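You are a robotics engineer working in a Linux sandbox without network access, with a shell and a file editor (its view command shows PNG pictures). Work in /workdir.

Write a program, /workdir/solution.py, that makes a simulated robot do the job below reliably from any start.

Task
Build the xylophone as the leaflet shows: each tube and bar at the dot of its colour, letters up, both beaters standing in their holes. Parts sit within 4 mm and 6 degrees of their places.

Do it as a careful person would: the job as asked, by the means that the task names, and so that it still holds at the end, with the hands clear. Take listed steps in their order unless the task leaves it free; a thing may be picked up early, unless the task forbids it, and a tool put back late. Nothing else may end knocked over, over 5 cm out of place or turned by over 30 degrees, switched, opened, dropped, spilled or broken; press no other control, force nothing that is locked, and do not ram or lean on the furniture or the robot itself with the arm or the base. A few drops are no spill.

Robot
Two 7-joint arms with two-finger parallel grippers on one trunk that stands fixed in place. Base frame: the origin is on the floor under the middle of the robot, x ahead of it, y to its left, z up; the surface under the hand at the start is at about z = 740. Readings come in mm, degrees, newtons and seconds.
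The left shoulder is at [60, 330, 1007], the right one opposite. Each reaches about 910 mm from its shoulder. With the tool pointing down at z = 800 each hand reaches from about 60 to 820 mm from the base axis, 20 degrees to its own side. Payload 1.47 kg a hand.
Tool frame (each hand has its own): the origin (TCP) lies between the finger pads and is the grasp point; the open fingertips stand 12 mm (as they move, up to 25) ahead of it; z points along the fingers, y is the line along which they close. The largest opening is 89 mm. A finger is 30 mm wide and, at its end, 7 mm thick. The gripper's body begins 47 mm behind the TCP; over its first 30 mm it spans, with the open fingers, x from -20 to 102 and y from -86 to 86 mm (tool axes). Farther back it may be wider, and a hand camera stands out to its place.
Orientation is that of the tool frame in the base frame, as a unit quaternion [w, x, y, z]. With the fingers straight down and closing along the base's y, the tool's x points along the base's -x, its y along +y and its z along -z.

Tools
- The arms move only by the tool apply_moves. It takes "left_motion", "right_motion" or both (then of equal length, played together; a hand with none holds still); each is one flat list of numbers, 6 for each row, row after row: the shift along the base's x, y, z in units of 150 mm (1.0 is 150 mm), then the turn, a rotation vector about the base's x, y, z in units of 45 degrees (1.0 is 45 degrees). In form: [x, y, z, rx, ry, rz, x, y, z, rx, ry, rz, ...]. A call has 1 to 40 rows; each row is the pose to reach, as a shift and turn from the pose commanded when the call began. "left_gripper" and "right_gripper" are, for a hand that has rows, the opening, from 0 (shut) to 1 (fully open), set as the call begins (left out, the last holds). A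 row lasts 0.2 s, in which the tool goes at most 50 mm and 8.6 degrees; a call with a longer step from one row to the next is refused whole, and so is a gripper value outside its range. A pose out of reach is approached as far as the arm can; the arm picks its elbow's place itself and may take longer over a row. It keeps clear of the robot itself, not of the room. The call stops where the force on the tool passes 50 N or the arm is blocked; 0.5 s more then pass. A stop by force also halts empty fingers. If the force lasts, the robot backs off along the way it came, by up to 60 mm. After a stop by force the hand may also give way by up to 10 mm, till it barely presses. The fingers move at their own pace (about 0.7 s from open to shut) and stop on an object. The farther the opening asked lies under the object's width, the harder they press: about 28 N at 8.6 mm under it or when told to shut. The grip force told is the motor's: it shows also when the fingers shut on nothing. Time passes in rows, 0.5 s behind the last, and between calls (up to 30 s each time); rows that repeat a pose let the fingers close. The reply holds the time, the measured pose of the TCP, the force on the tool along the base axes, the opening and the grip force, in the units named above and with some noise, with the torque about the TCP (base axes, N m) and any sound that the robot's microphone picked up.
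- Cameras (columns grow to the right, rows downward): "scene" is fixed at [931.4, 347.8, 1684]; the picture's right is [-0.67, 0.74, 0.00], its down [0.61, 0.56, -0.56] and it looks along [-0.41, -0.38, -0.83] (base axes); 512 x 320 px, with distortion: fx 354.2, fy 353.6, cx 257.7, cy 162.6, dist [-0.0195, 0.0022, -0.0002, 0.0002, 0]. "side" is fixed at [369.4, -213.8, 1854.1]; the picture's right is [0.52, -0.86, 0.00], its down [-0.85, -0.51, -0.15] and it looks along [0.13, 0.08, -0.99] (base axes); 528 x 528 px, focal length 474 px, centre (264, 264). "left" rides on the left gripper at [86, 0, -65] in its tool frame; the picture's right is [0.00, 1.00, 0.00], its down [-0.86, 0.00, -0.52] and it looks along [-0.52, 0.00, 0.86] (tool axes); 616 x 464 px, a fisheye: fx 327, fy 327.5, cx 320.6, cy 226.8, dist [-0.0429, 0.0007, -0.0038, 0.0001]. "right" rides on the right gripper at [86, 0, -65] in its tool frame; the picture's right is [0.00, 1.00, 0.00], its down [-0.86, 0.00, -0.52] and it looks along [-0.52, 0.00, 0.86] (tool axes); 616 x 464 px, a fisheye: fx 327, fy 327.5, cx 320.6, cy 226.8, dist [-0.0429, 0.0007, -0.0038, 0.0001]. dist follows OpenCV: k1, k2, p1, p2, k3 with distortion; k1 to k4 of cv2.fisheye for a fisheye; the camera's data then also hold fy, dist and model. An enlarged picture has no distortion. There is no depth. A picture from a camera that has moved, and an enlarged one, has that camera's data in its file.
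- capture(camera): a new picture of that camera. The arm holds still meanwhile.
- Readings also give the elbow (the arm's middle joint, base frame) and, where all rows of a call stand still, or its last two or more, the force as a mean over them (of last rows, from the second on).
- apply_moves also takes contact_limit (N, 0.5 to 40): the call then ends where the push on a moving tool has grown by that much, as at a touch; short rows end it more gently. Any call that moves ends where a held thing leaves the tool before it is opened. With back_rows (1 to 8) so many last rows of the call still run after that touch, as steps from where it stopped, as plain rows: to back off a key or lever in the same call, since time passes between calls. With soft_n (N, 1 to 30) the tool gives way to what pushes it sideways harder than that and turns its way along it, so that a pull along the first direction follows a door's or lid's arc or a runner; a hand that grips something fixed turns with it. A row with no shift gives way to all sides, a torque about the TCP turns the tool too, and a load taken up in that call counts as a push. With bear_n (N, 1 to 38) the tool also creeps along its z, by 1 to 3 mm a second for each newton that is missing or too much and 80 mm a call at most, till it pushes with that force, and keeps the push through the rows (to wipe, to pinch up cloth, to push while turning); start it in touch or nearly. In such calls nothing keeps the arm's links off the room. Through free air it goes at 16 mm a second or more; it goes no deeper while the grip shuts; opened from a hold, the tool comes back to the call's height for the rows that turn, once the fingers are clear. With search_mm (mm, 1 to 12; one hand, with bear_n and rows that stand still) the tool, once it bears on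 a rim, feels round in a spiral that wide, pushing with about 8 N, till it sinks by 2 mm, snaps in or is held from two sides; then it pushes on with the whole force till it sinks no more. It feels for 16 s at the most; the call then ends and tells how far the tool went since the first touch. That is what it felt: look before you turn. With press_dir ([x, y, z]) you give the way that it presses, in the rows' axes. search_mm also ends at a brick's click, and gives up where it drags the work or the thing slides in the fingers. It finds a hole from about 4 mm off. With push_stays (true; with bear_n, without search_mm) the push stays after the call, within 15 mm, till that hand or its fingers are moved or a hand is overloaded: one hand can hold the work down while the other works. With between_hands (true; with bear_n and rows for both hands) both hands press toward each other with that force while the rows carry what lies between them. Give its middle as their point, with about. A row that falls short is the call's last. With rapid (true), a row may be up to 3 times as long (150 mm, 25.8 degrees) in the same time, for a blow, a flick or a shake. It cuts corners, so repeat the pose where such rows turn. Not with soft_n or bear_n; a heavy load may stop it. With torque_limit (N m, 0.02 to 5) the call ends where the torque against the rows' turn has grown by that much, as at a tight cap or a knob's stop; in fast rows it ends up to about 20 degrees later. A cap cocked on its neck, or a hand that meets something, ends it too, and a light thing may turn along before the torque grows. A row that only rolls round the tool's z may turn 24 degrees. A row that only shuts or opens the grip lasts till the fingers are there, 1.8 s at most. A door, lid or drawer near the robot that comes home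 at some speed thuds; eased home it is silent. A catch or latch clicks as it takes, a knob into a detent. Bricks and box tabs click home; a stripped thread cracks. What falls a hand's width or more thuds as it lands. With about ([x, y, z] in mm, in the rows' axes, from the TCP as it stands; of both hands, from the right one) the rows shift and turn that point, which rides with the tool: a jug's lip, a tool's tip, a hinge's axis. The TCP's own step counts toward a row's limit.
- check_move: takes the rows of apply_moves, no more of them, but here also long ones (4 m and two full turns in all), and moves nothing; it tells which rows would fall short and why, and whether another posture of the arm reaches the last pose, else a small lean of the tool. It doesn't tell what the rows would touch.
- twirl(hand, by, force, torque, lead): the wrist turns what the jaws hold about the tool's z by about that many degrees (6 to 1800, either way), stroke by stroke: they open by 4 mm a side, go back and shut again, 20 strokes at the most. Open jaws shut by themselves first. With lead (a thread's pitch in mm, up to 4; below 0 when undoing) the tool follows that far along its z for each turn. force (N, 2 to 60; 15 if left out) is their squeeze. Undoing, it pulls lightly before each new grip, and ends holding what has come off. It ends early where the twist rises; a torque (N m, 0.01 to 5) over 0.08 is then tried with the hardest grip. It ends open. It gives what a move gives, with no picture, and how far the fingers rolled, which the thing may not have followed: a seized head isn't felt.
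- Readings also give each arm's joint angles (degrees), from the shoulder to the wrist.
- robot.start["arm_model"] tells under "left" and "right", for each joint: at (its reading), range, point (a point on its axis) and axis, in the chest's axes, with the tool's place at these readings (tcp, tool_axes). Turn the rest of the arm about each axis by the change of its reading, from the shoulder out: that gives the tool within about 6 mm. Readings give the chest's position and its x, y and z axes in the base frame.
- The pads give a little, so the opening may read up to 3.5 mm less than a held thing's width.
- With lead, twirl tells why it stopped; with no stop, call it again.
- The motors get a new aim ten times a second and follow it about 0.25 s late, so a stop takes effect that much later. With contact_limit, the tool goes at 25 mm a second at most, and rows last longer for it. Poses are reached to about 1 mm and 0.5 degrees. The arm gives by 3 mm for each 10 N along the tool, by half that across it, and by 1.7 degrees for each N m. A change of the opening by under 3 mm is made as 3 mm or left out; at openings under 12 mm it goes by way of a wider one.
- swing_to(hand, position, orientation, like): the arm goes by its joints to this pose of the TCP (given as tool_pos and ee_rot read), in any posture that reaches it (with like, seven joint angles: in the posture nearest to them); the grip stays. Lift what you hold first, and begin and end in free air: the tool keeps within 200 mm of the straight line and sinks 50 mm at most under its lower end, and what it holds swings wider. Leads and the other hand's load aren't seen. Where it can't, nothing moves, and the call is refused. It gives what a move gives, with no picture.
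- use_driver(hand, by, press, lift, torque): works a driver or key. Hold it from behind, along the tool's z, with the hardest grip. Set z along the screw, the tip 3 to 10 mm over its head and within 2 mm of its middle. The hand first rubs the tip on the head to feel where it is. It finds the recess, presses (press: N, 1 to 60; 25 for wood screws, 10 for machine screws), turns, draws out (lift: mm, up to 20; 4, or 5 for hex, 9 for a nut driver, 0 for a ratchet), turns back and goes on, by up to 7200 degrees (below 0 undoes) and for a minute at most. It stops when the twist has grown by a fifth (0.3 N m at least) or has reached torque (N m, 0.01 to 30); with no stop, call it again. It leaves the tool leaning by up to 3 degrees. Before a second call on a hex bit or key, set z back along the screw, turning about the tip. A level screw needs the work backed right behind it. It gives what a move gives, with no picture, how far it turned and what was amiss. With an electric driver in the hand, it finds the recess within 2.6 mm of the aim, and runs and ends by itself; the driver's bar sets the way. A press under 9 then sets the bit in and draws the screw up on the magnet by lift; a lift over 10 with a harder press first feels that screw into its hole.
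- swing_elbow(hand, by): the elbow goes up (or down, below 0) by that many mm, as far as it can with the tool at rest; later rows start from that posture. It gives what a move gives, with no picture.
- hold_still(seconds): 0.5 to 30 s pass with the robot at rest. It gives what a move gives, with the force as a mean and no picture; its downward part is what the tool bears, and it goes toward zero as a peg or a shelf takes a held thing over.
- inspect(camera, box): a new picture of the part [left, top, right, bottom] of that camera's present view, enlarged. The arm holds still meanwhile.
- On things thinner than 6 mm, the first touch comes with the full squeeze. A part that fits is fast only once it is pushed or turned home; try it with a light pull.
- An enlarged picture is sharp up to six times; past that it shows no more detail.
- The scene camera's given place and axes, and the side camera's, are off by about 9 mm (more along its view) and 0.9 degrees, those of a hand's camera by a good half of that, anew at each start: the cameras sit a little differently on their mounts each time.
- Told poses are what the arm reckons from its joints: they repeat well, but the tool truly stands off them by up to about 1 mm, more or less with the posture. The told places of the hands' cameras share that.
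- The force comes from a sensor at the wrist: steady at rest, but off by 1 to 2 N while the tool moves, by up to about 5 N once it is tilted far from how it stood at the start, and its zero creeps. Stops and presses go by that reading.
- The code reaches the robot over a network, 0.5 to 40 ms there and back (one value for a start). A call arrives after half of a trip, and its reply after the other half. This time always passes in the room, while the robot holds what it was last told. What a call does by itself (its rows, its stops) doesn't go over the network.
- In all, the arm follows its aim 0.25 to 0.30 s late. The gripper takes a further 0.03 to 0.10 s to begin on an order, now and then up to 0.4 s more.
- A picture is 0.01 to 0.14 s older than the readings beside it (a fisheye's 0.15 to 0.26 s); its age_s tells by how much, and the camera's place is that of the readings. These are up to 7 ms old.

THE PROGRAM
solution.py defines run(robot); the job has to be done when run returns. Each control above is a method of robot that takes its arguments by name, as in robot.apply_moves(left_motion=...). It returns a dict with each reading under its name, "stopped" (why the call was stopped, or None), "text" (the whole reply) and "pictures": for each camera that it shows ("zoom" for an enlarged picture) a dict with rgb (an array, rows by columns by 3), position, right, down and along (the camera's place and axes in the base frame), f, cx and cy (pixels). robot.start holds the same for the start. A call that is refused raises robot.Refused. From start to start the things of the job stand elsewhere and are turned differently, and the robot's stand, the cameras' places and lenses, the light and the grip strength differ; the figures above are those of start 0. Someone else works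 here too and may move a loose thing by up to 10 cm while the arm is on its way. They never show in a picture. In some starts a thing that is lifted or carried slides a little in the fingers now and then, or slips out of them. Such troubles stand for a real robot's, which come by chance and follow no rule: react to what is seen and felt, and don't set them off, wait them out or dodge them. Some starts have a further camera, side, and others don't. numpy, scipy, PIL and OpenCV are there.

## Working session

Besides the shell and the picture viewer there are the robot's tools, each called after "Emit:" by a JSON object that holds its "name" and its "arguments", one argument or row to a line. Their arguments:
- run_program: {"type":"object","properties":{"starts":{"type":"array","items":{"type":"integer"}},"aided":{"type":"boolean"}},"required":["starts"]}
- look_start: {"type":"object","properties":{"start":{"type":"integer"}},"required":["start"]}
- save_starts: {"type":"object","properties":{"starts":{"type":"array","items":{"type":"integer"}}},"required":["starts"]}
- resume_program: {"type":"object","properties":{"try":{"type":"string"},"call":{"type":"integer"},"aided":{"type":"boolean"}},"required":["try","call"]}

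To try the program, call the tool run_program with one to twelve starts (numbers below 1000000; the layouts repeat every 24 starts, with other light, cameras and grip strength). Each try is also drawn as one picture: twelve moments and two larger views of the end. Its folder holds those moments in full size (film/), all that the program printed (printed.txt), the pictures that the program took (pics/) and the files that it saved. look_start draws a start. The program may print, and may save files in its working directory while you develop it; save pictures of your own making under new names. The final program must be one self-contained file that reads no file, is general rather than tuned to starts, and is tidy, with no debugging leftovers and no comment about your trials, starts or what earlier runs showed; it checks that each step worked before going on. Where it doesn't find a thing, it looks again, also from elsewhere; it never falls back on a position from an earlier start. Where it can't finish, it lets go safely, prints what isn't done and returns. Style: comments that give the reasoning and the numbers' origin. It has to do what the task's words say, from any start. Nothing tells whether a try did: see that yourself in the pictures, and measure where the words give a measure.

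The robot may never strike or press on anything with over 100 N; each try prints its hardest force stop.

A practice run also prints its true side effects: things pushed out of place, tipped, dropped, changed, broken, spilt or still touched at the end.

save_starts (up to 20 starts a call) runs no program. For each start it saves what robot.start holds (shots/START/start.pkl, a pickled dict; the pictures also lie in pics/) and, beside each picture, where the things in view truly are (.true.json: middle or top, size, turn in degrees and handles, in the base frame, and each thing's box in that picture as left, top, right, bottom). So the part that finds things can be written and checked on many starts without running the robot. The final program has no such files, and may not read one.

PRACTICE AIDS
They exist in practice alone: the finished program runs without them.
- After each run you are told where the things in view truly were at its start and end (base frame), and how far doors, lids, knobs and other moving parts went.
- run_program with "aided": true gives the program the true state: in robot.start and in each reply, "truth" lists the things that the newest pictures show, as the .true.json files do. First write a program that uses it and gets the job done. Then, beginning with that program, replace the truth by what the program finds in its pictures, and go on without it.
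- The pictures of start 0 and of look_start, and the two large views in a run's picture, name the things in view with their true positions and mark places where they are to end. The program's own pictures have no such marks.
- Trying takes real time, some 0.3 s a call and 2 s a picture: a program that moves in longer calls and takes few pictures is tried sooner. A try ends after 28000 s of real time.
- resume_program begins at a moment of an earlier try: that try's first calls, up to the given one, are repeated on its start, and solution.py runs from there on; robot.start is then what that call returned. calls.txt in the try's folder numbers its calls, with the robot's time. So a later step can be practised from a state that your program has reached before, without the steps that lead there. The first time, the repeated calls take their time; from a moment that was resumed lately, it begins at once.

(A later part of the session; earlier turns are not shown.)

```bash
cd /workdir && cat src/a_head.py src/b_view.py
```

```text
"""Builds the xylophone in the leaflet's order: six tubes, six bars, two beaters.

Everything is found with the two hand cameras, by fitting the known shapes of the parts to
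the edges in a picture. Each camera's mount is first calibrated on the frame. For the tight
fits, the held part and the frame are measured in one and the same picture, so that errors of
the arm and of the camera's place cancel. Lengths are in mm, angles in degrees, and a pose is
a 4 x 4 matrix in the base frame unless said otherwise.
"""
import contextlib
import functools
import itertools
from collections import namedtuple

import cv2
import numpy as np
from scipy.ndimage import maximum_filter1d
from scipy.optimize import least_squares
from scipy.spatial.transform import Rotation

# ---------------------------------------------------------------- geometry

X, Y, Z = np.eye(3)
inv = np.linalg.inv
norm = np.linalg.norm


def pose(position=(0, 0, 0), axes=np.eye(3)):
    T = np.eye(4)
    T[:3, :3], T[:3, 3] = axes, position
    return T


def turn(axis, degrees):
    return pose(axes=Rotation.from_rotvec(np.multiply(axis, degrees), degrees=True).as_matrix())


def apply(T, points):
    return np.asarray(points, float) @ T[:3, :3].T + T[:3, 3]


def unit(v):
    return v / np.maximum(norm(v, axis=-1, keepdims=True), 1e-9)


def nudge(T, d):
    """T shifted by d[:3] and turned about its own origin by d[3:], both in base axes."""
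    return pose(T[:3, 3] + d[:3], turn(d[3:], 1)[:3, :3] @ T[:3, :3])


def gap(A, B):
    """The d for which nudge(A, d) is B."""
    rotation = Rotation.from_matrix(B[:3, :3] @ A[:3, :3].T)
    return np.r_[B[:3, 3] - A[:3, 3], rotation.as_rotvec(degrees=True)]


def raised(T, height):
    return pose(Z * height) @ T


def heading(v):
    return np.degrees(np.arctan2(v[1], v[0]))


def angle(a, b):
    return np.degrees(np.arccos(np.clip(unit(a) @ unit(b), -1, 1)))


def wrap(degrees):
    return (degrees + 180) % 360 - 180


def ramp(x, low, high):
    """0 at low, 1 at high, straight between."""
    return np.clip((x - low) / (high - low), 0, 1)


def grid(*axes):
    return np.stack(np.meshgrid(*axes, indexing="ij"), -1).reshape(-1, len(axes)).astype(float)


class Solid:
    """A box, or a cylinder along its z, that can be hit or can hide what lies behind it."""

    def __init__(self, T, low, high, round_=False):
        self.T = T @ pose(np.add(low, high) / 2)
        self.half = np.abs(np.subtract(high, low)) / 2
        self.round = round_
        extent = np.abs(self.T[:3, :3]) @ self.half
        self.low, self.high = self.T[:3, 3] - extent, self.T[:3, 3] + extent

    def local(self, points):
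        return (points - self.T[:3, 3]) @ self.T[:3, :3]

    def distance(self, points):
        """Below 0 for points inside."""
        x, y, z = np.tensordot(self.T[:3, :3].T, points - self.T[:3, 3], (1, -1))
        a = (np.sqrt(x * x + y * y) if self.round else np.abs(x)) - self.half[0]
        b = np.minimum(a, 0) if self.round else np.abs(y) - self.half[1]
        c = np.abs(z) - self.half[2]
        outside = np.sqrt(np.maximum(a, 0) ** 2 + np.maximum(b, 0) ** 2 + np.maximum(c, 0) ** 2)
        return outside + np.minimum(np.maximum(np.maximum(a, b), c), 0)

    def hides(self, eye, points, grow):
        """Whether the lines of sight pass through the solid, grown by so many mm."""
        start = self.local(eye)
        way = self.local(points) - start + 1e-9
        half = self.half + grow
        a, b = (-half - start) / way, (half - start) / way
        enter, leave = np.minimum(a, b), np.maximum(a, b)
        if self.round:
            square = (way[:, :2] ** 2).sum(1)
            middle = -way[:, :2] @ start[:2] / square
            spread = middle ** 2 - (start[:2] @ start[:2] - half[0] ** 2) / square
            spread = np.sign(spread) * np.sqrt(np.abs(spread))
            enter[:, :2], leave[:, :2] = (middle - spread)[:, None], (middle + spread)[:, None]
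        return np.maximum(enter.max(1), 0) < np.minimum(leave.min(1), 1)

    def surface(self, step):
        counts = np.ceil(2 * self.half / step).astype(int) + 1
        p = grid(*(np.linspace(-1, 1, n) for n in counts))
        p = p[np.abs(p).max(1) > 0.999]
        if self.round:
            flat = p[:, :2]
            p[:, :2] = unit(flat) * np.abs(flat).max(1, keepdims=True)
        return apply(self.T, p * self.half)


def cylinder(T, radius, z0, z1):
    return Solid(T, (-radius, -radius, z0), (radius, radius, z1), True)


def hidden(eye, points, solids, grow):
    out = np.zeros(len(points), bool)
    for solid in solids:
        out |= solid.hides(eye, points, grow)
    return out


def clearance(points, solids, enough=100.0):
    """The least distance from the points (last two axes) to any of the solids, up to enough."""
    least = np.full(points.shape[:-2], float(enough))
    flat = points.reshape(-1, 3).T.copy()
    low, high = flat.min(1) - enough, flat.max(1) + enough
    for solid in solids:
        if (solid.low < high).all() and (solid.high > low).all():
            least = np.minimum(least, solid.distance(points).min(-1))
    return least

# ---------------------------------------------------------------- pictures

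COLOURS = ("red", "orange", "yellow", "green", "blue", "purple")
# Middle and half-width of each paint's hue, and the saturation from which it begins to count
# and counts fully. Orange and yellow lie next to the wood, so they must be more saturated.
PAINT = {"red": (3, 15, 0.15, 0.35), "orange": (26, 13, 0.45, 0.62), "yellow": (51, 14, 0.22, 0.48),
         "green": (130, 40, 0.10, 0.25), "blue": (215, 20, 0.16, 0.32),
         "purple": (275, 28, 0.12, 0.28)}
# What an edge looks like on the way out: any change, brighter, much darker, or the paint ends.
ANY, BRIGHTER, STARK, PAINT_ENDS = range(4)


class View:
    """One picture of a hand camera, with the camera's corrected place."""

    def __init__(self, picture, mount, white, screens=()):
        axes = np.stack([picture["right"], picture["down"], picture["along"]], 1)
        self.told = pose(picture["position"], Rotation.from_matrix(axes).as_matrix())
        self.T = self.told @ nudge(np.eye(4), mount)
        self.eye = self.T[:3, 3]
        self.focal = np.array([picture["f"], picture.get("fy", picture["f"])])
        self.centre = np.array([picture["cx"], picture["cy"]])
        self.fisheye = picture["dist"] if picture.get("model") == "fisheye" else None
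        self.rgb = picture["rgb"].astype(np.float32) / 255 / np.float32(white)
        self.screens = list(screens)        # the own fingers, which hide a part of the picture
        self.maps = {"rgb": self.rgb,
                     "hsv": cv2.cvtColor(cv2.GaussianBlur(self.rgb, (0, 0), 0.8), cv2.COLOR_RGB2HSV)}

    def project(self, points):
        c = (points - self.eye) @ self.T[:3, :3]
        side = np.hypot(c[..., 0], c[..., 1]) + 1e-9
        theta = np.arctan2(side, c[..., 2])
        if self.fisheye is None:
            radius = np.tan(np.minimum(theta, 1.4))
        else:
            radius = theta * np.polyval([*self.fisheye[::-1], 1], np.minimum(theta, 1.3) ** 2)
        return c[..., :2] * (radius / side)[..., None] * self.focal + self.centre

    def inside(self, uv, border=3):
        """In the picture, and in the circle that the fisheye lights (about 57 degrees)."""
        size = np.array(self.rgb.shape[1::-1])
        ok = ((uv > border) & (uv < size - 1 - border)).all(-1)
        if self.fisheye is not None:
            ok &= norm((uv - self.centre) / self.focal, axis=-1) < 0.96
        return ok

    def sees(self, points, screens=()):
        return (self.inside(self.project(points))
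                & ~hidden(self.eye, points, [*self.screens, *screens], 2.0))

    def map(self, name):
        """A picture that tells, from 0 to 1, how much each pixel looks like the named stuff."""
        if name not in self.maps:
            hue, saturation, value = cv2.split(self.map("hsv"))
            bright = value / np.percentile(value, 80)
            if name == "dark":      # grey or black, and darker than what lies round it
                against = value / (cv2.dilate(value, np.ones((61, 61))) + 0.02)
                result = ramp(against, 0.68, 0.45) * ramp(saturation * against, 0.20, 0.10)
            elif name == "uneven":  # near an edge; grain and noise stay below 0.05
                soft = np.sqrt(cv2.GaussianBlur(self.rgb, (0, 0), 1.5))
                result = ramp(cv2.morphologyEx(soft, cv2.MORPH_GRADIENT, np.ones((5, 5))).max(2), 0, 0.1)
            elif name == "wood":    # pale where the light is strong, unlike the dark floor
                result = (ramp(np.abs(hue - 38), 26, 16) * ramp(saturation, 0.06, 0.16)
                          * ramp(bright, 0.4, 0.65))
                result = np.maximum(result, 0.7 * ramp(value, 0.90, 0.97))
            else:
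                middle, width, low, high = PAINT[name]
                result = (ramp(np.abs(wrap(hue - middle)), width, width / 2)
                          * ramp(saturation, low, high) * ramp(bright, 0.08, 0.2))
                if name == "yellow":    # glare turns this paint, and no other, quite white
                    result = np.maximum(result, 0.4 * ramp(value, 0.85, 0.95) * ramp(saturation, 0.3, 0.2))
            self.maps[name] = result.astype(np.float32)
        return self.maps[name]

    def sample(self, name, uv):
        """The named map at pixels given as rows by columns by 2."""
        return cv2.remap(self.map(name), uv.astype(np.float32), None, cv2.INTER_LINEAR)

    def share(self, name, points, screens=()):
        """The mean of a map over those of the points that are in sight (0 if none is)."""
        points = points[self.sees(points, screens)]
        return float(self.sample(name, self.project(points)[None]).mean()) if len(points) else 0.0


def white_of(rgb):
    """The camera's colour cast, taken from the grey table and the white leaflet."""
    pixels = rgb.reshape(-1, 3)[::7].astype(float)
    white = np.ones(3)
    for tolerance in (0.3, 0.15, 0.1):
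        high, low = (pixels / white).max(1), (pixels / white).min(1)
        grey = pixels[(high > 60) & (high < 235) & (high - low < tolerance * high)]
        if len(grey) > 100:
            white = np.median(grey / grey.mean(1, keepdims=True), 0)
    return white


# A shape has edges, as seen from a given eye, and may have a paint. The edges are rows of:
# point, direction along the edge, direction outward, look.
Shape = namedtuple("Shape", "edges paint")


def line(a, b, outward, look, step=5.0):
    a, b = np.asarray(a, float), np.asarray(b, float)
    n = max(2, int(norm(b - a) / step))
    points = a + (b - a) * ((np.arange(n) + 0.5) / n)[:, None]
    return np.hstack([points, np.tile([*unit(b - a), *outward, look], (n, 1))])


def arc(centre, radius, look, n, middle=0.0, span=360.0):
    a = np.radians(middle + span * ((np.arange(n) + 0.5) / n - 0.5))
    outward = np.stack([np.cos(a), np.sin(a), np.zeros(n)], 1)
    return np.hstack([centre + radius * outward, np.cross(Z, outward), outward,
                      np.full((n, 1), look)])


def flanks(eye, radius, z0, z1, look, step=3.0):
    """The two lines along which the eye sees a cylinder about the z axis end."""
    spread = np.degrees(np.arccos(radius / max(radius, norm(eye[:2]))))
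    sides = [turn(Z, heading(eye) + s * spread)[:3, 0] for s in (1, -1)]
    return np.vstack([line(radius * n + Z * z0, radius * n + Z * z1, n, look, step) for n in sides])


def placed_edges(T, edges):
    turned = edges[:, 3:9].reshape(-1, 3) @ T[:3, :3].T
    return np.hstack([apply(T, edges[:, :3]), turned.reshape(-1, 6), edges[:, 9:]])


def match_edges(view, edges, paint, reach):
    """Looks across each model edge, reach pixels each way, for the step that suits it best.

    Returns the pixels found, the directions looked in, and how clear each step is (0 to 1).
    """
    points, look = edges[:, :3], edges[:, 9:]
    uv = view.project(points)
    along = unit(view.project(points + 0.2 * edges[:, 3:6]) - uv)
    across = along[:, ::-1] * [1, -1]
    across *= np.where(((view.project(points + 0.2 * edges[:, 6:9]) - uv) * across).sum(1) < 0,
                       -1, 1)[:, None]
    steps = np.arange(-reach - 1, reach + 1.01, 0.5)
    ray = uv[:, None] + steps[None, :, None] * across[:, None]
    rgb = sum(view.sample("rgb", ray + k * along[:, None]) for k in (-1, 0, 1)) / 3
    change = np.sqrt(rgb[:, 4:]) - np.sqrt(rgb[:, :-4])     # the root lifts edges in the shade
    ray, steps = ray[:, 2:-2], steps[2:-2]
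    strength, plain = norm(change, axis=2), norm(rgb[:, 4:] - rgb[:, :-4], axis=2)
    rises = change.sum(2) > 0
    suits = np.where(look == BRIGHTER, rises, np.where(look == STARK, ~rises * ramp(plain, 0.07, 0.16), 1))
    if paint:
        # Glare can bleach the paint, so a step without it still counts for a little.
        drop = (view.sample(paint, ray - 2.5 * across[:, None])
                - view.sample(paint, ray + 2.5 * across[:, None]))
        suits = np.where(look == PAINT_ENDS, np.clip(0.3 + drop, 0.05, 1), suits)
    peak = np.zeros(strength.shape, bool)
    peak[:, 1:-1] = (strength[:, 1:-1] >= strength[:, :-2]) & (strength[:, 1:-1] > strength[:, 2:])
    worth = peak * suits * strength / (strength + 0.12)
    best = (worth * np.exp(-(steps / reach) ** 2)).argmax(1)
    # The root also shifts an edge toward its dark side, so its place comes from the plain values.
    rows = np.arange(len(best))
    near = np.clip(best[:, None] + np.arange(-2, 3), 1, len(steps) - 2)
    top = near[rows, plain[rows[:, None], near].argmax(1)]
    a, b, c = (plain[rows, top + k] for k in (-1, 0, 1))
    offset = steps[top] + np.clip(0.25 * (a - c) / np.minimum(a - 2 * b + c, -1e-6), -0.25, 0.25)
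    return uv + offset[:, None] * across, across, ramp(worth[rows, best], 0.04, 0.25)


class Fit:
    """A shape's pose, refined on the edges of one picture.

    slack holds how far the guess may be off (three shifts and three turns, along the given
    axes); reach is how far, in mm, the edges are looked for at first. support is the share of
    the visible edges that were found where the fitted shape puts them.
    """

    def __init__(self, view, shape, guess, slack, reach=4.0, screens=(), axes=np.eye(3)):
        self.view, self.T, self.support, self.count = view, guess, 0.0, 0
        prior = np.kron(np.eye(2), axes.T) / np.asarray(slack, float)[:, None]
        scale = view.focal[0] / norm(guess[:3, 3] - view.eye)
        for width in np.geomspace(max(3.0, reach * scale), 2.5, 5).round()[[0, 0, 1, 2, 2, 3, 4, 4]]:
            local = shape.edges(apply(inv(self.T), view.eye))
            local = local[view.sees(apply(self.T, local[:, :3]), screens)]
            if len(local) < 12:
                return
            self.points = local[:, :3]
            self.found, self.across, self.clear = match_edges(
                view, placed_edges(self.T, local), shape.paint, width)
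            for _ in range(3):
                self.improve(guess, prior, width / 4)
        self.count = len(local)
        self.support = float((self.clear * (np.abs(self.misfit(self.T)) < 1.2)).mean())

    def misfit(self, T):
        return ((self.view.project(apply(T, self.points)) - self.found) * self.across).sum(1)

    def improve(self, guess, prior, outlier):
        """One Gauss-Newton step. Neighbouring samples err alike, hence a whole pixel as error."""
        error = self.misfit(self.T)
        slope = np.stack([self.misfit(nudge(self.T, d)) - error for d in np.eye(6) * 0.01], 1) * 100
        weight = np.sqrt(self.clear) / (1 + (error / outlier) ** 2)
        A = np.vstack([slope * weight[:, None], prior])
        b = np.r_[error * weight, prior @ gap(guess, self.T)]
        self.T = nudge(self.T, -np.linalg.lstsq(A, b, rcond=None)[0])


def scan(view, layers, centre, radius, yaws, cell, count, screens=()):
    """Slides and turns a template over the picture, as seen from above.

    A layer is (map's name, points, weight); the points' x and y count from the thing's origin
    and their z is the height in the room. Points out of sight score a fixed 0.3, so a thing
    that is partly hidden can still win. Returns the best places as (score, x, y, yaw).
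    """
    n = int(radius / cell)
    pad = int(max(norm(points[:, :2], axis=1).max() for _, points, _ in layers) / cell) + 2
    ticks = np.arange(-n - pad, n + pad + 1) * cell
    plans, taps = {}, []
    for name, points, weight in layers:
        for point in points:
            key = (name, 3 * round(point[2] / 3))
            if key not in plans:
                plane = grid(ticks + centre[0], ticks + centre[1], [key[1]])
                uv = view.project(plane).reshape(len(ticks), -1, 2)
                seen = view.sees(plane, screens).reshape(len(ticks), -1)
                plan = np.where(seen, view.sample(name, uv), 0.3).astype(np.float32)
                plans[key] = cv2.GaussianBlur(plan, (0, 0), 0.6)
            taps.append((plans[key], point, np.float32(weight / len(points))))
    spots = np.array([point for _, point, _ in taps])
    size = 2 * n + 1
    scores = np.zeros((len(yaws), size, size), np.float32)
    for score, yaw in zip(scores, yaws):
        cells = (apply(turn(Z, yaw), spots)[:, :2] / cell).round().astype(int) + pad
        for (plan, _, weight), (i, j) in zip(taps, cells):
            score += weight * plan[i:i + size, j:j + size]
    best = []
    for _ in range(count):
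        k, i, j = np.unravel_index(scores.argmax(), scores.shape)
        best.append((float(scores[k, i, j]), centre[0] + (i - n) * cell, centre[1] + (j - n) * cell,
                     float(yaws[k])))
        near = int(15 / cell)
        alike = np.abs(wrap(np.asarray(yaws) - yaws[k])) < 25
        scores[alike, max(0, i - near):i + near + 1, max(0, j - near):j + near + 1] = -9
    return best
```

```bash
cd /workdir && cat src/c_frame.py src/d_parts.py
```

```text
# ---------------------------------------------------------------- the frame

# The sizes of the frame and the parts were measured in calibrated pictures of the hand cameras.
TABLE = 740.0
DECK = TABLE + 98.0


class Frame:
    """Origin: the middle of the deck's top; x runs from the red end to the beaters' block."""

    paint = None
    HALF_LENGTH, HALF_WIDTH = 170.0, 70.0
    SLOT_X = -138.0 + 46.0 * np.arange(6)
    PIN_Y = 53.0 - 2.8 * np.arange(6)           # the rails run through the pins
    RAIL_TOP, FELT, PIN_TOP = 20.0, 2.0, 42.0
    HOLE_RADIUS, DOT_Y = 14.0, -64.5
    SOCKETS = np.array([[147.0, 35.0, 0.0], [147.0, -35.0, 0.0]])
    SOCKET_RADIUS, SOCKET_DEPTH = 4.2, 47.5

    def __init__(self):
        self.T = None
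        slope = heading([self.SLOT_X[5] - self.SLOT_X[0], self.PIN_Y[5] - self.PIN_Y[0]])
        self.rails = [pose((-24, s * 46.06, 0)) @ turn(Z, s * slope) for s in (1, -1)]
        self.socket = Shape(lambda eye: arc(0 * Z, self.SOCKET_RADIUS, BRIGHTER, 60), None)

    def rail_solids(self, T):
        return [Solid(T @ rail, (-138, -5, 0), (138, 5, self.RAIL_TOP)) for rail in self.rails]

    def pin_solids(self, T, slots=range(6)):
        return [cylinder(T @ pose((self.SLOT_X[i], s * self.PIN_Y[i], 0)), 2, self.RAIL_TOP,
                         self.PIN_TOP) for i in slots for s in (1, -1)]

    def solids(self, T):
        body = Solid(T, (-self.HALF_LENGTH, -self.HALF_WIDTH, TABLE - DECK),
                     (self.HALF_LENGTH, self.HALF_WIDTH, 0))
        return [body, *self.rail_solids(T), *self.pin_solids(T)]

    def edges(self, eye):
        a, b = self.HALF_LENGTH, self.HALF_WIDTH
        flat = [line((-a, s * b, 0), (a, s * b, 0), s * Y, ANY) for s in (1, -1)]
        flat += [line((s * a, -b, 0), (s * a, b, 0), s * X, ANY) for s in (1, -1)]
        flat += [arc(X * x, self.HOLE_RADIUS, BRIGHTER, 20) for x in self.SLOT_X]
        flat += [arc((x, self.DOT_Y, 0), 5, ANY, 8) for x in self.SLOT_X]
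        flat += [arc(socket, self.SOCKET_RADIUS, BRIGHTER, 16) for socket in self.SOCKETS]
        flat += [line((-155, -58.8, 0), (114, -58.8, 0), Y, BRIGHTER),
                 line((115, -69, 0), (115, -60, 0), X, BRIGHTER, 2)]
        flat = np.vstack(flat)
        edges = [flat[~hidden(eye, flat[:, :3], self.rail_solids(np.eye(4)), 1.2)]]
        for rail in self.rails:
            seen_from = apply(inv(rail), eye)
            for out, a, b, step in ((Y, (-135, 5), (135, 5), 6), (-Y, (-135, -5), (135, -5), 6),
                                    (X, (138, -4), (138, 4), 2), (-X, (-138, -4), (-138, 4), 2)):
                # On the side that faces the eye, the dark felt ends at its lower edge.
                z = self.RAIL_TOP - self.FELT * ((seen_from - (*a, 0)) @ out > 0)
                edges.append(placed_edges(rail, line((*a, z), (*b, z), out, BRIGHTER, step)))
        return np.vstack(edges)

    def template(self, bars):
        """Wood with dark rails and a dark strip; bars are the slots whose bars lie on it."""
        def bare(points):
            covered = (np.abs(points[:, :1] - self.SLOT_X[list(bars)]) < 20).any(1)
            return points[~covered] + Z * DECK

        wood = bare(np.vstack([grid(np.arange(-160, 115, 23), [-22, 22, 64], [0]),
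                               grid([128, 145, 162], [-60, -15, 15, 60], [0])]))
        dark = bare(np.vstack([*(apply(rail, grid(np.arange(-135, 136, 11.5), [0], [self.RAIL_TOP]))
                                 for rail in self.rails),
                               grid(self.SLOT_X[:5] + 23, [self.DOT_Y], [0])]))
        around = bare(np.vstack([grid([-180, 180], [-50, 0, 50], [0]),
                                 grid(np.arange(-150, 160, 50), [-80, 80], [0])]))
        layers = [("wood", wood, 1.0), ("dark", dark, 1.0), ("wood", dark, -0.5),
                  ("wood", around, -0.3)]
        return layers + [(COLOURS[i], grid([self.SLOT_X[i] - 9, self.SLOT_X[i] + 9], [-60, -25, 25, 60],
                                           [DECK + 34]), 0.2) for i in bars]


def calibrate(fits):
    """The camera's mount error and the frame's pose, from fits of the frame seen from all round.

    Returns both, and how far the worst fit is then off, in units of the expected error.
    """
    def frame_pose(x):
        return pose((x[6], x[7], DECK)) @ turn(Z, x[8])

    def misfits(x):
        mount = nudge(np.eye(4), x[:6])
        gaps = [gap(frame_pose(x), fit.view.told @ mount @ inv(fit.view.T) @ fit.T) for fit in fits]
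        return np.ravel(np.divide(gaps, [1, 1, 1.5, 0.3, 0.3, 0.15]))       # mostly the arm's errors

    start = np.r_[np.zeros(6), fits[0].T[:2, 3], heading(fits[0].T[:3, 0])]
    # The mount itself is told to about 5 mm and 0.4 degrees along each axis.
    x = least_squares(lambda x: np.r_[misfits(x), x[:3] / 5, x[3:6] / 0.4], start).x
    return x[:6], frame_pose(x), np.abs(misfits(x)).max()


# ---------------------------------------------------------------- the parts

def ring(radius, z, n=12):
    return arc(Z * z, radius, ANY, n)[:, :3]


def rim(eye, radius, z, face, n):
    """The edge where a cylinder about z meets its end face, which looks up (1) or down (-1)."""
    edges = arc(Z * z, radius, PAINT_ENDS, n)
    to_eye = eye - edges[:, :3]
    wall_seen, face_seen = (to_eye * edges[:, 6:9]).sum(1) > 0, to_eye[:, 2] * face > 0
    edges[wall_seen & face_seen, 9] = ANY
    edges[wall_seen != face_seen, 8] = face
    return edges[wall_seen | face_seen]


# A way to hold a part: its pose in the tool's frame, the distance of the pads, and a cost.
Grip = namedtuple("Grip", "T span cost")


def pinch(point, attitude, bearing, tilt, depth, span, cost):
    """A grip on that point of a part that lies turned by attitude.

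    The pads' lowest corner goes so deep below the point, which stays 8 mm from their side.
    """
    x, a = -np.clip(tilt / 4, -7, 7), np.radians(abs(tilt))
    z = fingertip(span) - (depth - (15 - abs(x)) * np.sin(a)) / np.cos(a)
    return Grip(pose((x, 0, z)) @ inv(tool_axes(bearing, tilt)) @ attitude @ pose(-point), span, cost)


class Part:
    """What tubes, bars and beaters have in common.

    T is the pose last seen, None if unknown; the part's z points up when it is built in. Its
    leads are the points that enter first, and travel is the way from there to its place.
    """

    spins = range(0, 360, 15)       # turns about its z that change nothing
    skews = [0]                     # how askew the hand may come; the closing fingers then turn it
    leanings = [turn(Y, a) for a in (68, 110, 45, 135, 14)]     # how it may lie against things
    floor = TABLE + 3               # between the table and the boards on it
    lift = 30.0                     # takes it clear of what it stands in
    leeway = [(0, np.eye(4))]       # the leans with which it may go in, and their costs
    play = [3, 1, 3, 0.7, 3, 0.7]   # how it may sit off in the fingers, in the tool's axes
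    clearance = 0.75                # to each side, between its leads and the frame
    # From where it enters to where it is first measured, clear of the pins if the frame has moved.
    lookout = Z * 50

    def __init__(self, slot, name, last_seen):
        self.slot, self.name, self.last_seen = slot, name, np.array(last_seen, float)
        self.T, self.seated = None, False
        self.missed = []            # the tool's poses at which it couldn't be taken or put
        self.stood = []             # where it has been and couldn't be taken to its place from

    def lose(self, where):
        self.T, self.last_seen = None, where[:2]

    def points(self, T):
        return np.vstack([solid.surface(8) for solid in self.solids(T)])

    def resting(self, attitude, level):
        """Its pose, turned so, with its middle over x = y = 0 and its lowest point on the level."""
        T = attitude @ pose(-self.middle)
        return raised(T, level - self.points(T)[:, 2].min())

    def rests(self):
        """How it can rest on the table, the way in which it comes first."""
        return [self.resting(attitude, self.floor) for attitude in self.attitudes]

    def odd_rests(self):
        """Where else a fall can leave it: in a hole, on the frame or on other parts, leaning."""
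        levels = (DECK, DECK + Frame.RAIL_TOP, DECK + Frame.PIN_TOP, TABLE + 35)
        return [raised(np.eye(4), DECK + self.place[2, 3]),
                *(self.resting(A, level) for level in levels for A in self.attitudes),
                *(self.resting(A, level) for level in (self.floor, DECK) for A in self.leanings)]

    def yaws(self, rest, step):
        return np.arange(0, self.spins[1] if abs(rest[2, 2]) > 0.999 else 360, step)

    def template(self, rest):
        """Its stuff where it shows from above, and none of it round about."""
        on, off = self.outline(rest)
        return [(self.stuff, apply(rest, on), 1.0), (self.stuff, apply(rest, off), -0.7)]

    def in_sight(self, view, T, screens):
        """The share of its edges that the picture can show."""
        return view.sees(apply(T, self.edges(apply(inv(T), view.eye))[:, :3]), screens).mean()

    def likeness(self, view, T, screens):
        """How much its upper side looks like its stuff. Its walls reflect what lies round it."""
        upper = apply(T, self.outline(T)[0])
        shares = {c: view.share(c, upper, screens) for c in {*COLOURS, self.stuff}}
        return shares.pop(self.stuff) - max(shares.values()) / 2        # in the shade, yellow is half orange

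    def right_way(self, view, T, screens):
        """The pose, put right where the shape alone leaves it open."""
        return T

    def judge(self, view, guess, screens):
        """Fits it near the guess. Returns a mark from 0 to 1 and the pose."""
        def stands(T, lean):
            return len(self.spins) > 2 and abs(T[2, 2]) > np.cos(np.radians(lean))

        def plumb_fit(T):
            plumb = pose(T[:3, 3]) @ turn(X, 0 if T[2, 2] > 0 else 180)
            return Fit(view, self, plumb, [10, 10, 3, 0.3, 0.3, 1], 5, screens)

        # A picture hardly tells how a round part leans, but one that stands is nearly always plumb.
        if stands(guess, 4):
            fit = plumb_fit(guess)
        else:
            fit = Fit(view, self, guess, [8] * 6, 5, screens)
            if 0.3 < fit.support < 0.9:
                fit = max(fit, Fit(view, self, fit.T, [8] * 6, 5, screens), key=lambda f: f.support)
            if stands(fit.T, 16) and (plumb := plumb_fit(fit.T)).support > fit.support - 0.15:
                fit = plumb
        mark = (fit.support * ramp(self.likeness(view, fit.T, screens), 0, 0.25)
                * ramp(self.in_sight(view, fit.T, screens), 0.2, 0.6))
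        # Where it was seen before, clear edges are enough: glare or the fingers may hide the paint.
        if guess is self.T and fit.support > 0.82 and fit.count > 40 and norm(gap(guess, fit.T)[:3]) < 6:
            mark = fit.support
        # The distance is what a picture tells worst, and nothing lies below the table's top.
        sight = view.eye - apply(fit.T, self.middle)
        sunk = max(0, TABLE - self.points(fit.T)[:, 2].min())
        return (mark * ramp(sunk, 30, 12),
                self.right_way(view, pose(sight * sunk / sight[2]) @ fit.T, screens))

    def shake(self, view, mark, T, screens):
        """A fit may settle in a wrong attitude; so it is begun anew from all round, while that helps."""
        while 0.2 < mark < 0.88:
            away = unit(apply(T, self.middle) - view.eye)
            turns = [np.eye(4), *(turn(axis, a) for axis in (X, Y) for a in (13, -13, 27, -27))]
            guesses = [pose(away * d) @ T @ pose(self.middle) @ A @ pose(-self.middle)
                       for A in turns for d in (8, -6)]
            best = max((self.judge(view, guess, screens) for guess in guesses), key=lambda s: s[0])
            if best[0] < mark + 0.05:
                break
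            mark, T = best
        return mark, T

    def sightings(self, view, rest, centre, radius, screens):
        """Marks and poses of what looks most like it, resting that way near the centre."""
        yaws = self.yaws(rest, 15 if rest[2, 2] > 0.9 and len(self.spins) > 2 else 6)
        spots = scan(view, self.template(rest), centre, radius, yaws, 2.5, 5, screens[:1])
        return [self.judge(view, pose((x, y, 0)) @ turn(Z, yaw) @ rest, screens)
                for score, x, y, yaw in spots if score > 0.2]

    def sits(self, view, place, screens):
        """Whether it is seen in its place, and its pose.

        Level and so low, it can only be in its hole or on its pins, whose play is under 2 mm.
        """
        fit = Fit(view, self, place, [4, 4, 4, 3, 3, 3], 6, screens)
        T = self.right_way(view, fit.T, screens)
        off = gap(place, T)
        return fit.support > 0.65 and norm(off[:2]) < 8 and abs(off[2]) < 4.5 and norm(off[3:]) < 4.5, T


class Tube(Part):
    """Origin: the middle of its open top. It hangs in its hole by the collar."""

    LENGTHS = (86.0, 77.0, 68.0, 57.0, 51.0, 43.0)
    COLLAR, COLLAR_HEIGHT, BODY, BORE = 16.5, 13.5, 13.25, 11.4     # radii, but for the height
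    BOTTOM = 2.0

    def __init__(self, slot):
        super().__init__(slot, f"{COLOURS[slot]} tube", (560, 250))
        self.length = self.LENGTHS[slot]
        self.paint = self.stuff = COLOURS[slot]
        self.middle = -Z * self.length / 2
        self.place = pose((Frame.SLOT_X[slot], 0, self.COLLAR_HEIGHT))
        self.travel = self.length - self.COLLAR_HEIGHT
        self.leads = np.array([[0, 0, -self.length]])
        lying = turn(Y, 90 + np.degrees((self.BODY - self.COLLAR) / self.travel))
        self.attitudes = [np.eye(4), lying, turn(X, 180)]
        # Costs and attitudes in which it may be set down for a new grip, which comes from +x.
        self.stands = [(0, np.eye(4)), (10, lying)]

    def solids(self, T):
        return [cylinder(T, self.COLLAR, -self.COLLAR_HEIGHT, 0),
                cylinder(T, self.BODY, -self.length, -self.COLLAR_HEIGHT)]

    def edges(self, eye):
        floor = arc(Z * (self.BOTTOM - self.length), self.BORE, STARK, 36)
        mouth = eye + (floor[:, :3] - eye) * eye[2] / (eye[2] - floor[:, 2:3])
        floor = floor[(norm(mouth, axis=1) < self.BORE - 1.2) & (eye[2] > 0)]
        edges = [rim(eye, self.COLLAR, 0, 1, 48), flanks(eye, self.COLLAR, -self.COLLAR_HEIGHT, 0, PAINT_ENDS)]
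        if eye[2] > 0.15 * norm(eye):
            edges.append(arc(0 * Z, self.BORE, BRIGHTER, 36))
        # Where the floor shows through the mouth, it tells best how the tube leans: the outer
        # wall is then seen at a graze, and mirrors what lies behind it.
        if len(floor) < 8:
            edges += [rim(eye, self.BODY, -self.length, -1, 48),
                      flanks(eye, self.BODY, -self.length, -self.COLLAR_HEIGHT, PAINT_ENDS, 2.5)]
        edges = np.vstack(edges)
        behind = hidden(eye, edges[:, :3] + edges[:, 6:9] * 0.5, self.solids(np.eye(4)), -0.1)
        return np.vstack([edges[~behind], floor])

    def outline(self, rest):
        if rest[2, 2] > 0.85:
            return ring(14, 0), np.vstack([ring(21, 0), ring(5, 0, 4)])
        if rest[2, 2] < -0.85:
            return np.vstack([ring(9, -self.length), ring(14, -7)]), ring(22, -self.length)
        z, up = np.linspace(-self.length + 4, -4, 6), turn(Z, heading(rest[2]))
        return (apply(up, np.vstack([grid([10], [-8, 0, 8], z), grid([8], [-13, 13], [-4, -9])])),
                apply(up, np.vstack([grid([0], [-21, 21], z), grid([0], [-17, 17], z[:2]),
                                     grid([0], [-8, 0, 8], [7, -self.length - 7])])))

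    def grips(self):
        collar, span = -Z * self.COLLAR_HEIGHT / 2, 2 * self.COLLAR
        # Standing, by the collar at the pads' ends, so that the fingers clear the rails.
        # Next to a wall it goes off the pads' middle, so that they don't stand out beyond it.
        grips = [Grip(pose((x, 0, z + x * np.tan(np.radians(tilt)))) @ inv(tool_axes(0, tilt)), span,
                      cost + abs(x) / 2) for x in (0, 5, -5) for tilt, z, cost in
                 ((33, 14, 0), (41, 14, 0.3), (24, 13, 0.6), (48, 15, 1), (10, 12, 1.5), (31, 20, 3),
                  (0, 14, 3), (-7, 14, 3.5), (-15, 14, 4))]
        grips += [pinch(collar, turn(Y, 90), bearing, tilt, depth, span, cost + (11 - depth) / 2)
                  for bearing, tilt, cost in LYING for depth in (11, 7)]
        # Upended, by its foot; or end to end, where it lies along a wall.
        grips += [pinch(Z * (6 - self.length), turn(X, 180), 0, tilt, 11, 2 * self.BODY, 5)
                  for tilt in (55, 65, -33)]
        return grips + [pinch(self.middle, turn(Y, 90), bearing, 15, 9, self.length, 7)
                        for bearing in (90, -90) if self.length < OPEN - 8]


# Bearings, tilts and costs of grips on a round part that lies with its top toward +x. Standing
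# it up is a quarter turn: the hand leans to one side first, as far as the camera's bracket lets
# it, and ends leaning to the other. The last four only serve to turn it round on the table.
LYING = ((0, -35, 2), (0, -29, 2.3), (0, -20, 3.5), (180, 55, 3), (180, 63, 3.3),
         (0, 31, 4), (180, 31, 4), (0, 5, 4.5), (180, 5, 4.5))


class Bar(Part):
    """Origin: the middle of the face with the letter; y runs along the bar."""

    LENGTHS = (190.0, 179.0, 169.0, 155.0, 147.0, 134.0)
    WIDTH, THICK, HOLE = 32.0, 14.0, 3.6
    spins = (0, 180)
    skews = (0, 15, -15, 25, -25, 35, -35)      # so the hand's tilt gains reach across the bar
    attitudes = [np.eye(4), turn(Y, 24), turn(Y, 90)]
    leanings = [turn(X, pitch) @ turn(Y, roll) for pitch, roll in
                ((18, 0), (0, 55), (38, 0), (15, 30), (15, -30), (60, 0), (25, 90))]
    # Flat; rolled or steep, to topple on its back when let go; or letter down, to be turned round.
    stands = [(0, np.eye(4)), (8, turn(Y, 45)), (8, turn(Y, -45)),
              *((pitch / 4, turn(X, pitch)) for pitch in (52, 62, 72)), (25, turn(Z, 90) @ turn(Y, 180))]
    floor = TABLE + 8               # the rack's rails are 13 mm high
    travel = Frame.PIN_TOP - Frame.RAIL_TOP
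    leeway = [(0, np.eye(4)), (3, turn(Y, 7)), (3, turn(Y, -7))]
    play = [3, 1.5, 3, 4, 4, 4]
    clearance = 1.6

    def __init__(self, slot):
        super().__init__(slot, f"{COLOURS[slot]} bar", (620, -300))
        self.length = self.LENGTHS[slot]
        self.paint = self.stuff = COLOURS[slot]
        self.place = pose((Frame.SLOT_X[slot], 0, Frame.RAIL_TOP + self.THICK))
        self.leads = grid([0], Frame.PIN_Y[slot] * np.array([1, -1]), [-self.THICK])
        self.middle = -Z * self.THICK / 2
        self.half = np.array([self.WIDTH, self.length, self.THICK]) / 2

    def solids(self, T):
        return [Solid(T, self.middle - self.half, self.middle + self.half)]

    def edges(self, eye):
        faces = [s * axis for axis in (X, Y, Z) for s in (1, -1)]
        # How wide each face looks, in mm. The far edge of a mere sliver can't be told apart.
        shown = [(unit(eye - self.middle - n * self.half) @ n) * (self.WIDTH if n[2] else self.THICK)
                 for n in faces]
        edges = []
        for (a, wide_a), (b, wide_b) in itertools.combinations(zip(faces, shown), 2):
            if a @ b == 0 and max(wide_a, wide_b) > 4:
                corner, along = self.middle + (a + b) * self.half, np.cross(a, b) * self.half
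                if min(wide_a, wide_b) > 0:
                    outward, look = (b if wide_a > wide_b else a), ANY
                else:
                    outward, look = a + b, PAINT_ENDS
                edges.append(line(corner - along * 0.95, corner + along * 0.95, outward, look,
                                  4 if along[1] else 2.5))
        for z, wide in ((0, shown[4]), (-self.THICK, shown[5])):
            if wide > 8:
                edges += [arc((0, y, z), self.HOLE, BRIGHTER, 14) for y in self.leads[:, 1]]
        return np.vstack(edges)

    def outline(self, rest):
        y = np.array([-0.46, -0.36, -0.17, 0.17, 0.36, 0.46]) * self.length
        ends = np.array([-1, 1]) * (self.length / 2 + 8)
        if abs(rest[2, 2]) > 0.5 * abs(rest[2, 0]):
            z = [0 if rest[2, 2] > 0 else -self.THICK]
            return grid([-11, 11], y, z), np.vstack([grid([-24, 24], y, z), grid([-10, 0, 10], ends, z)])
        x = [np.sign(rest[2, 0]) * self.WIDTH / 2]
        return grid(x, y, [-4, -10]), np.vstack([grid(x, y, [8, -22]), grid(x, ends, [-4, -7, -10])])

    def right_way(self, view, T, screens):
        """Its shape is the same either way up; only the white letter tells."""
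        over = T @ pose(2 * self.middle) @ turn(Y, 180)
        facing, other = (T, over) if apply(inv(T), view.eye)[2] > self.middle[2] else (over, T)
        patch = apply(facing, grid(np.arange(-8, 9), np.arange(-7, 8), [0]))
        if angle(view.eye - facing[:3, 3], facing[:3, 2]) > 62 or not view.sees(patch, screens).all():
            return T
        pale = np.sqrt(view.sample("rgb", view.project(patch).reshape(17, 15, 2))).min(2)
        # Thin pale strokes: a letter gives 0.11 and more, plain paint 0.06 at most.
        strokes = np.percentile(cv2.morphologyEx(pale, cv2.MORPH_TOPHAT, np.ones((7, 7))), 90)
        if strokes > 0.08:
            return facing
        return other if strokes < 0.05 and np.median(pale) < 0.85 else T     # unless glare hides it

    def grip(self, side, along, tilt, lean, depth, cost):
        """Across the bar, from the side that a turn about its length brings up, and tilted along
        it. At no lean the fingers' lowest corner goes so deep below that side."""
        top = turn(Y, side)
        height, width = np.abs(top[:3, 2]) @ self.half, 2 * np.abs(top[:3, 0]) @ self.half
        sine, cosine = np.sin(np.radians(tilt)), np.cos(np.radians(tilt))
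        hand = (pose(self.middle + Y * along) @ top @ turn(Z, 90) @ turn(X, lean)
                @ pose((-14 * sine, 0, height - depth + 15 * sine + fingertip(width) * cosine))
                @ tool_axes(0, tilt))
        bite = depth - width / 2 * np.sin(np.radians(abs(lean)))       # of the higher finger
        cost += (abs(tilt - 31) / 30 + abs(lean) / 6 + abs(along) / 40
                 + 3 * ramp(bite, 14, 2) + 20 * ramp(bite, 5, 2) ** 2)
        return Grip(inv(hand), 2 * np.abs(hand[:3, 1]) @ self.half, cost)

    def grips(self):
        # A lean gains reach or suits a bar that lies rolled; the pads then pinch two opposite
        # edges, and friction holds them. One that lies letter down is taken steeply by an end.
        end, product = self.length / 2 - 20, itertools.product
        ways = [*product([0], (0, -25, 25), (31, 44, 54, 16, 0), (0, 6, -6, 11, -11, 16, -16, 20, -20),
                         (14, 11, 8), [0]),
                *product([0], (0, -25, 25), (31, 50), (19, -19, 27, -27, 35, -35), (19, 16), [1]),
                *product([0], (end, -end), (31, 50, 5), (0, 14, -14), (11, 8), [1]),
                *product([90, -90], (0, end, -end), (31, 50, 5), (0, 20, -20), [13], [4]),
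                *product([180], [-end], (64, 56, 48), [0], [11], [1]),
                *product([180], (0, end, -end), (31, 50, 5), (0, 14, -14), [11], [3])]
        return [self.grip(*way) for way in ways]


class Beater(Part):
    """Origin: the middle of its ball."""

    BALL, SHAFT, length = 11.8, 3.5, 173.0          # two radii, and from the origin to the tip
    attitudes = [np.eye(4), turn(Y, 87.2)]
    stands = [((87 - lean) / 2, turn(Y, lean)) for lean in (87.2, 72, 57)]
    travel = Frame.SOCKET_DEPTH
    lift = 50.0
    middle = 0 * Z
    paint, stuff = "wood", "dark"

    def __init__(self, slot):
        super().__init__(slot, f"beater {slot + 1}", (690, 280))
        socket = Frame.SOCKETS[slot]
        self.place = pose(socket + Z * (self.length - self.travel))
        self.leads = np.array([[0, 0, -self.length]])
        # Its tip hardly shows against the deck, but well against the purple bar, beside the letter.
        self.lookout = np.array([Frame.SLOT_X[5], socket[1] * 0.6, 54]) - socket
        self.ball, self.tip = Shape(self.ball_edges, None), Shape(self.tip_edges, self.paint)

    def solids(self, T):
        return [cylinder(T, self.BALL, -8, 8), cylinder(T, 9, -self.BALL, self.BALL),
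                cylinder(T, self.SHAFT, -self.length, -self.BALL)]

    def ball_edges(self, eye):
        seen = self.BALL / norm(eye)
        circle = arc(Z * self.BALL * seen, self.BALL * np.sqrt(1 - seen ** 2), BRIGHTER, 40)
        return placed_edges(turn(Z, heading(eye)) @ turn(Y, angle(Z, eye)), circle)

    def past_ball(self, eye, edges):
        return edges[unit(edges[:, :3] - eye) @ unit(-eye) < np.cos(np.arcsin(1.1 * self.BALL / norm(eye)))]

    def tip_edges(self, eye):
        end = arc(-Z * self.length, self.SHAFT, PAINT_ENDS, 30, heading(eye), 150)
        end[:, 8] = -1
        return self.past_ball(eye, np.vstack([end, flanks(eye, self.SHAFT, -self.length, -130, ANY, 6)]))

    def edges(self, eye):
        shaft = flanks(eye, self.SHAFT, -self.length, -self.BALL, ANY, 7)
        return np.vstack([self.ball_edges(eye), self.past_ball(eye, shaft)])

    def outline(self, rest):
        level = pose(axes=rest[:3, :3].T)
        return apply(level, np.vstack([ring(9, 0), ring(4, 0, 4)])), apply(level, ring(17, 0))

    def judge(self, view, guess, screens):
        # It can only stand in a hole, which hides its end. Any two lines could pass for the shaft.
        hole = [cylinder(guess, 20, -self.length - 10, self.travel - self.length)]
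        mark, T = super().judge(view, guess, screens + hole * bool(guess[2, 2] > 0.99))
        ball = Fit(view, self.ball, T, [1] * 6, 1, screens)
        return mark * ramp(ball.support * ball.count, 8, 20), T

    def sightings(self, view, rest, centre, radius, screens):
        """First the ball, then the direction in which a strip of wood leads away from it."""
        sightings = []
        for score, x, y, _ in scan(view, self.template(rest), centre, radius, [0], 2.5, 5, screens[:1]):
            ball = Fit(view, self.ball, pose((x, y, 0)) @ rest, [10] * 6, 5, screens)
            if score < 0.2 or ball.support < 0.6:
                continue
            start = raised(rest, ball.T[2, 3] - rest[2, 3])
            shaft, beside = (apply(start, grid([0], y, np.arange(-20, -self.length, -12)))
                             for y in ([0], [-10, 10]))
            layers = [("wood", shaft, 1), ("wood", beside, -0.5), ("uneven", shaft, 0.5),
                      ("uneven", beside, -0.5)]
            x, y = ball.T[:2, 3]
            ways = scan(view, layers, (x, y), 0, np.arange(0, 360, 1.5), 2, 3) if rest[2, 2] < 0.99 else [[0]]
            sightings += [self.judge(view, pose((x, y, 0)) @ turn(Z, way[-1]) @ start, screens) for way in ways]
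        return sightings

    def sits(self, view, place, screens):
        """It can't stand there but in its hole, whose play lets the ball stray by 5 mm."""
        ball = Fit(view, self.ball, place, [6, 6, 3, 1, 1, 1], 7, screens)
        off = gap(place, ball.T)
        return ball.support > 0.6 and norm(off[:2]) < 9 and abs(off[2]) < 5, ball.T

    def grips(self):
        # By the ball. Held upright at tilts of 36 to 58 degrees, it would hide its tip.
        span = 2 * self.BALL
        grips = [Grip(pose(Z * 12) @ inv(tool_axes(0, tilt)), span, cost)
                 for tilt, cost in ((15, 0), (24, 0.3), (31, 1.5))]
        # Lying, also by the shaft; far down it only to turn it round, as the ball blocks the view.
        for down, depth, width, extra, ways in (
                (0, 9, span, 0, LYING[1:]), (0, 6, span, 1.5, LYING[1:]), (45, 7, 7, 2, LYING[1:]),
                (90, 5, 7, 4, LYING[5:]), (125, 3.5, 7, 7, LYING[5:])):
            grips += [pinch(-Z * down, turn(Y, 90), bearing, tilt, depth, width, cost + extra)
                      for bearing, tilt, cost in ways]
        return grips
```

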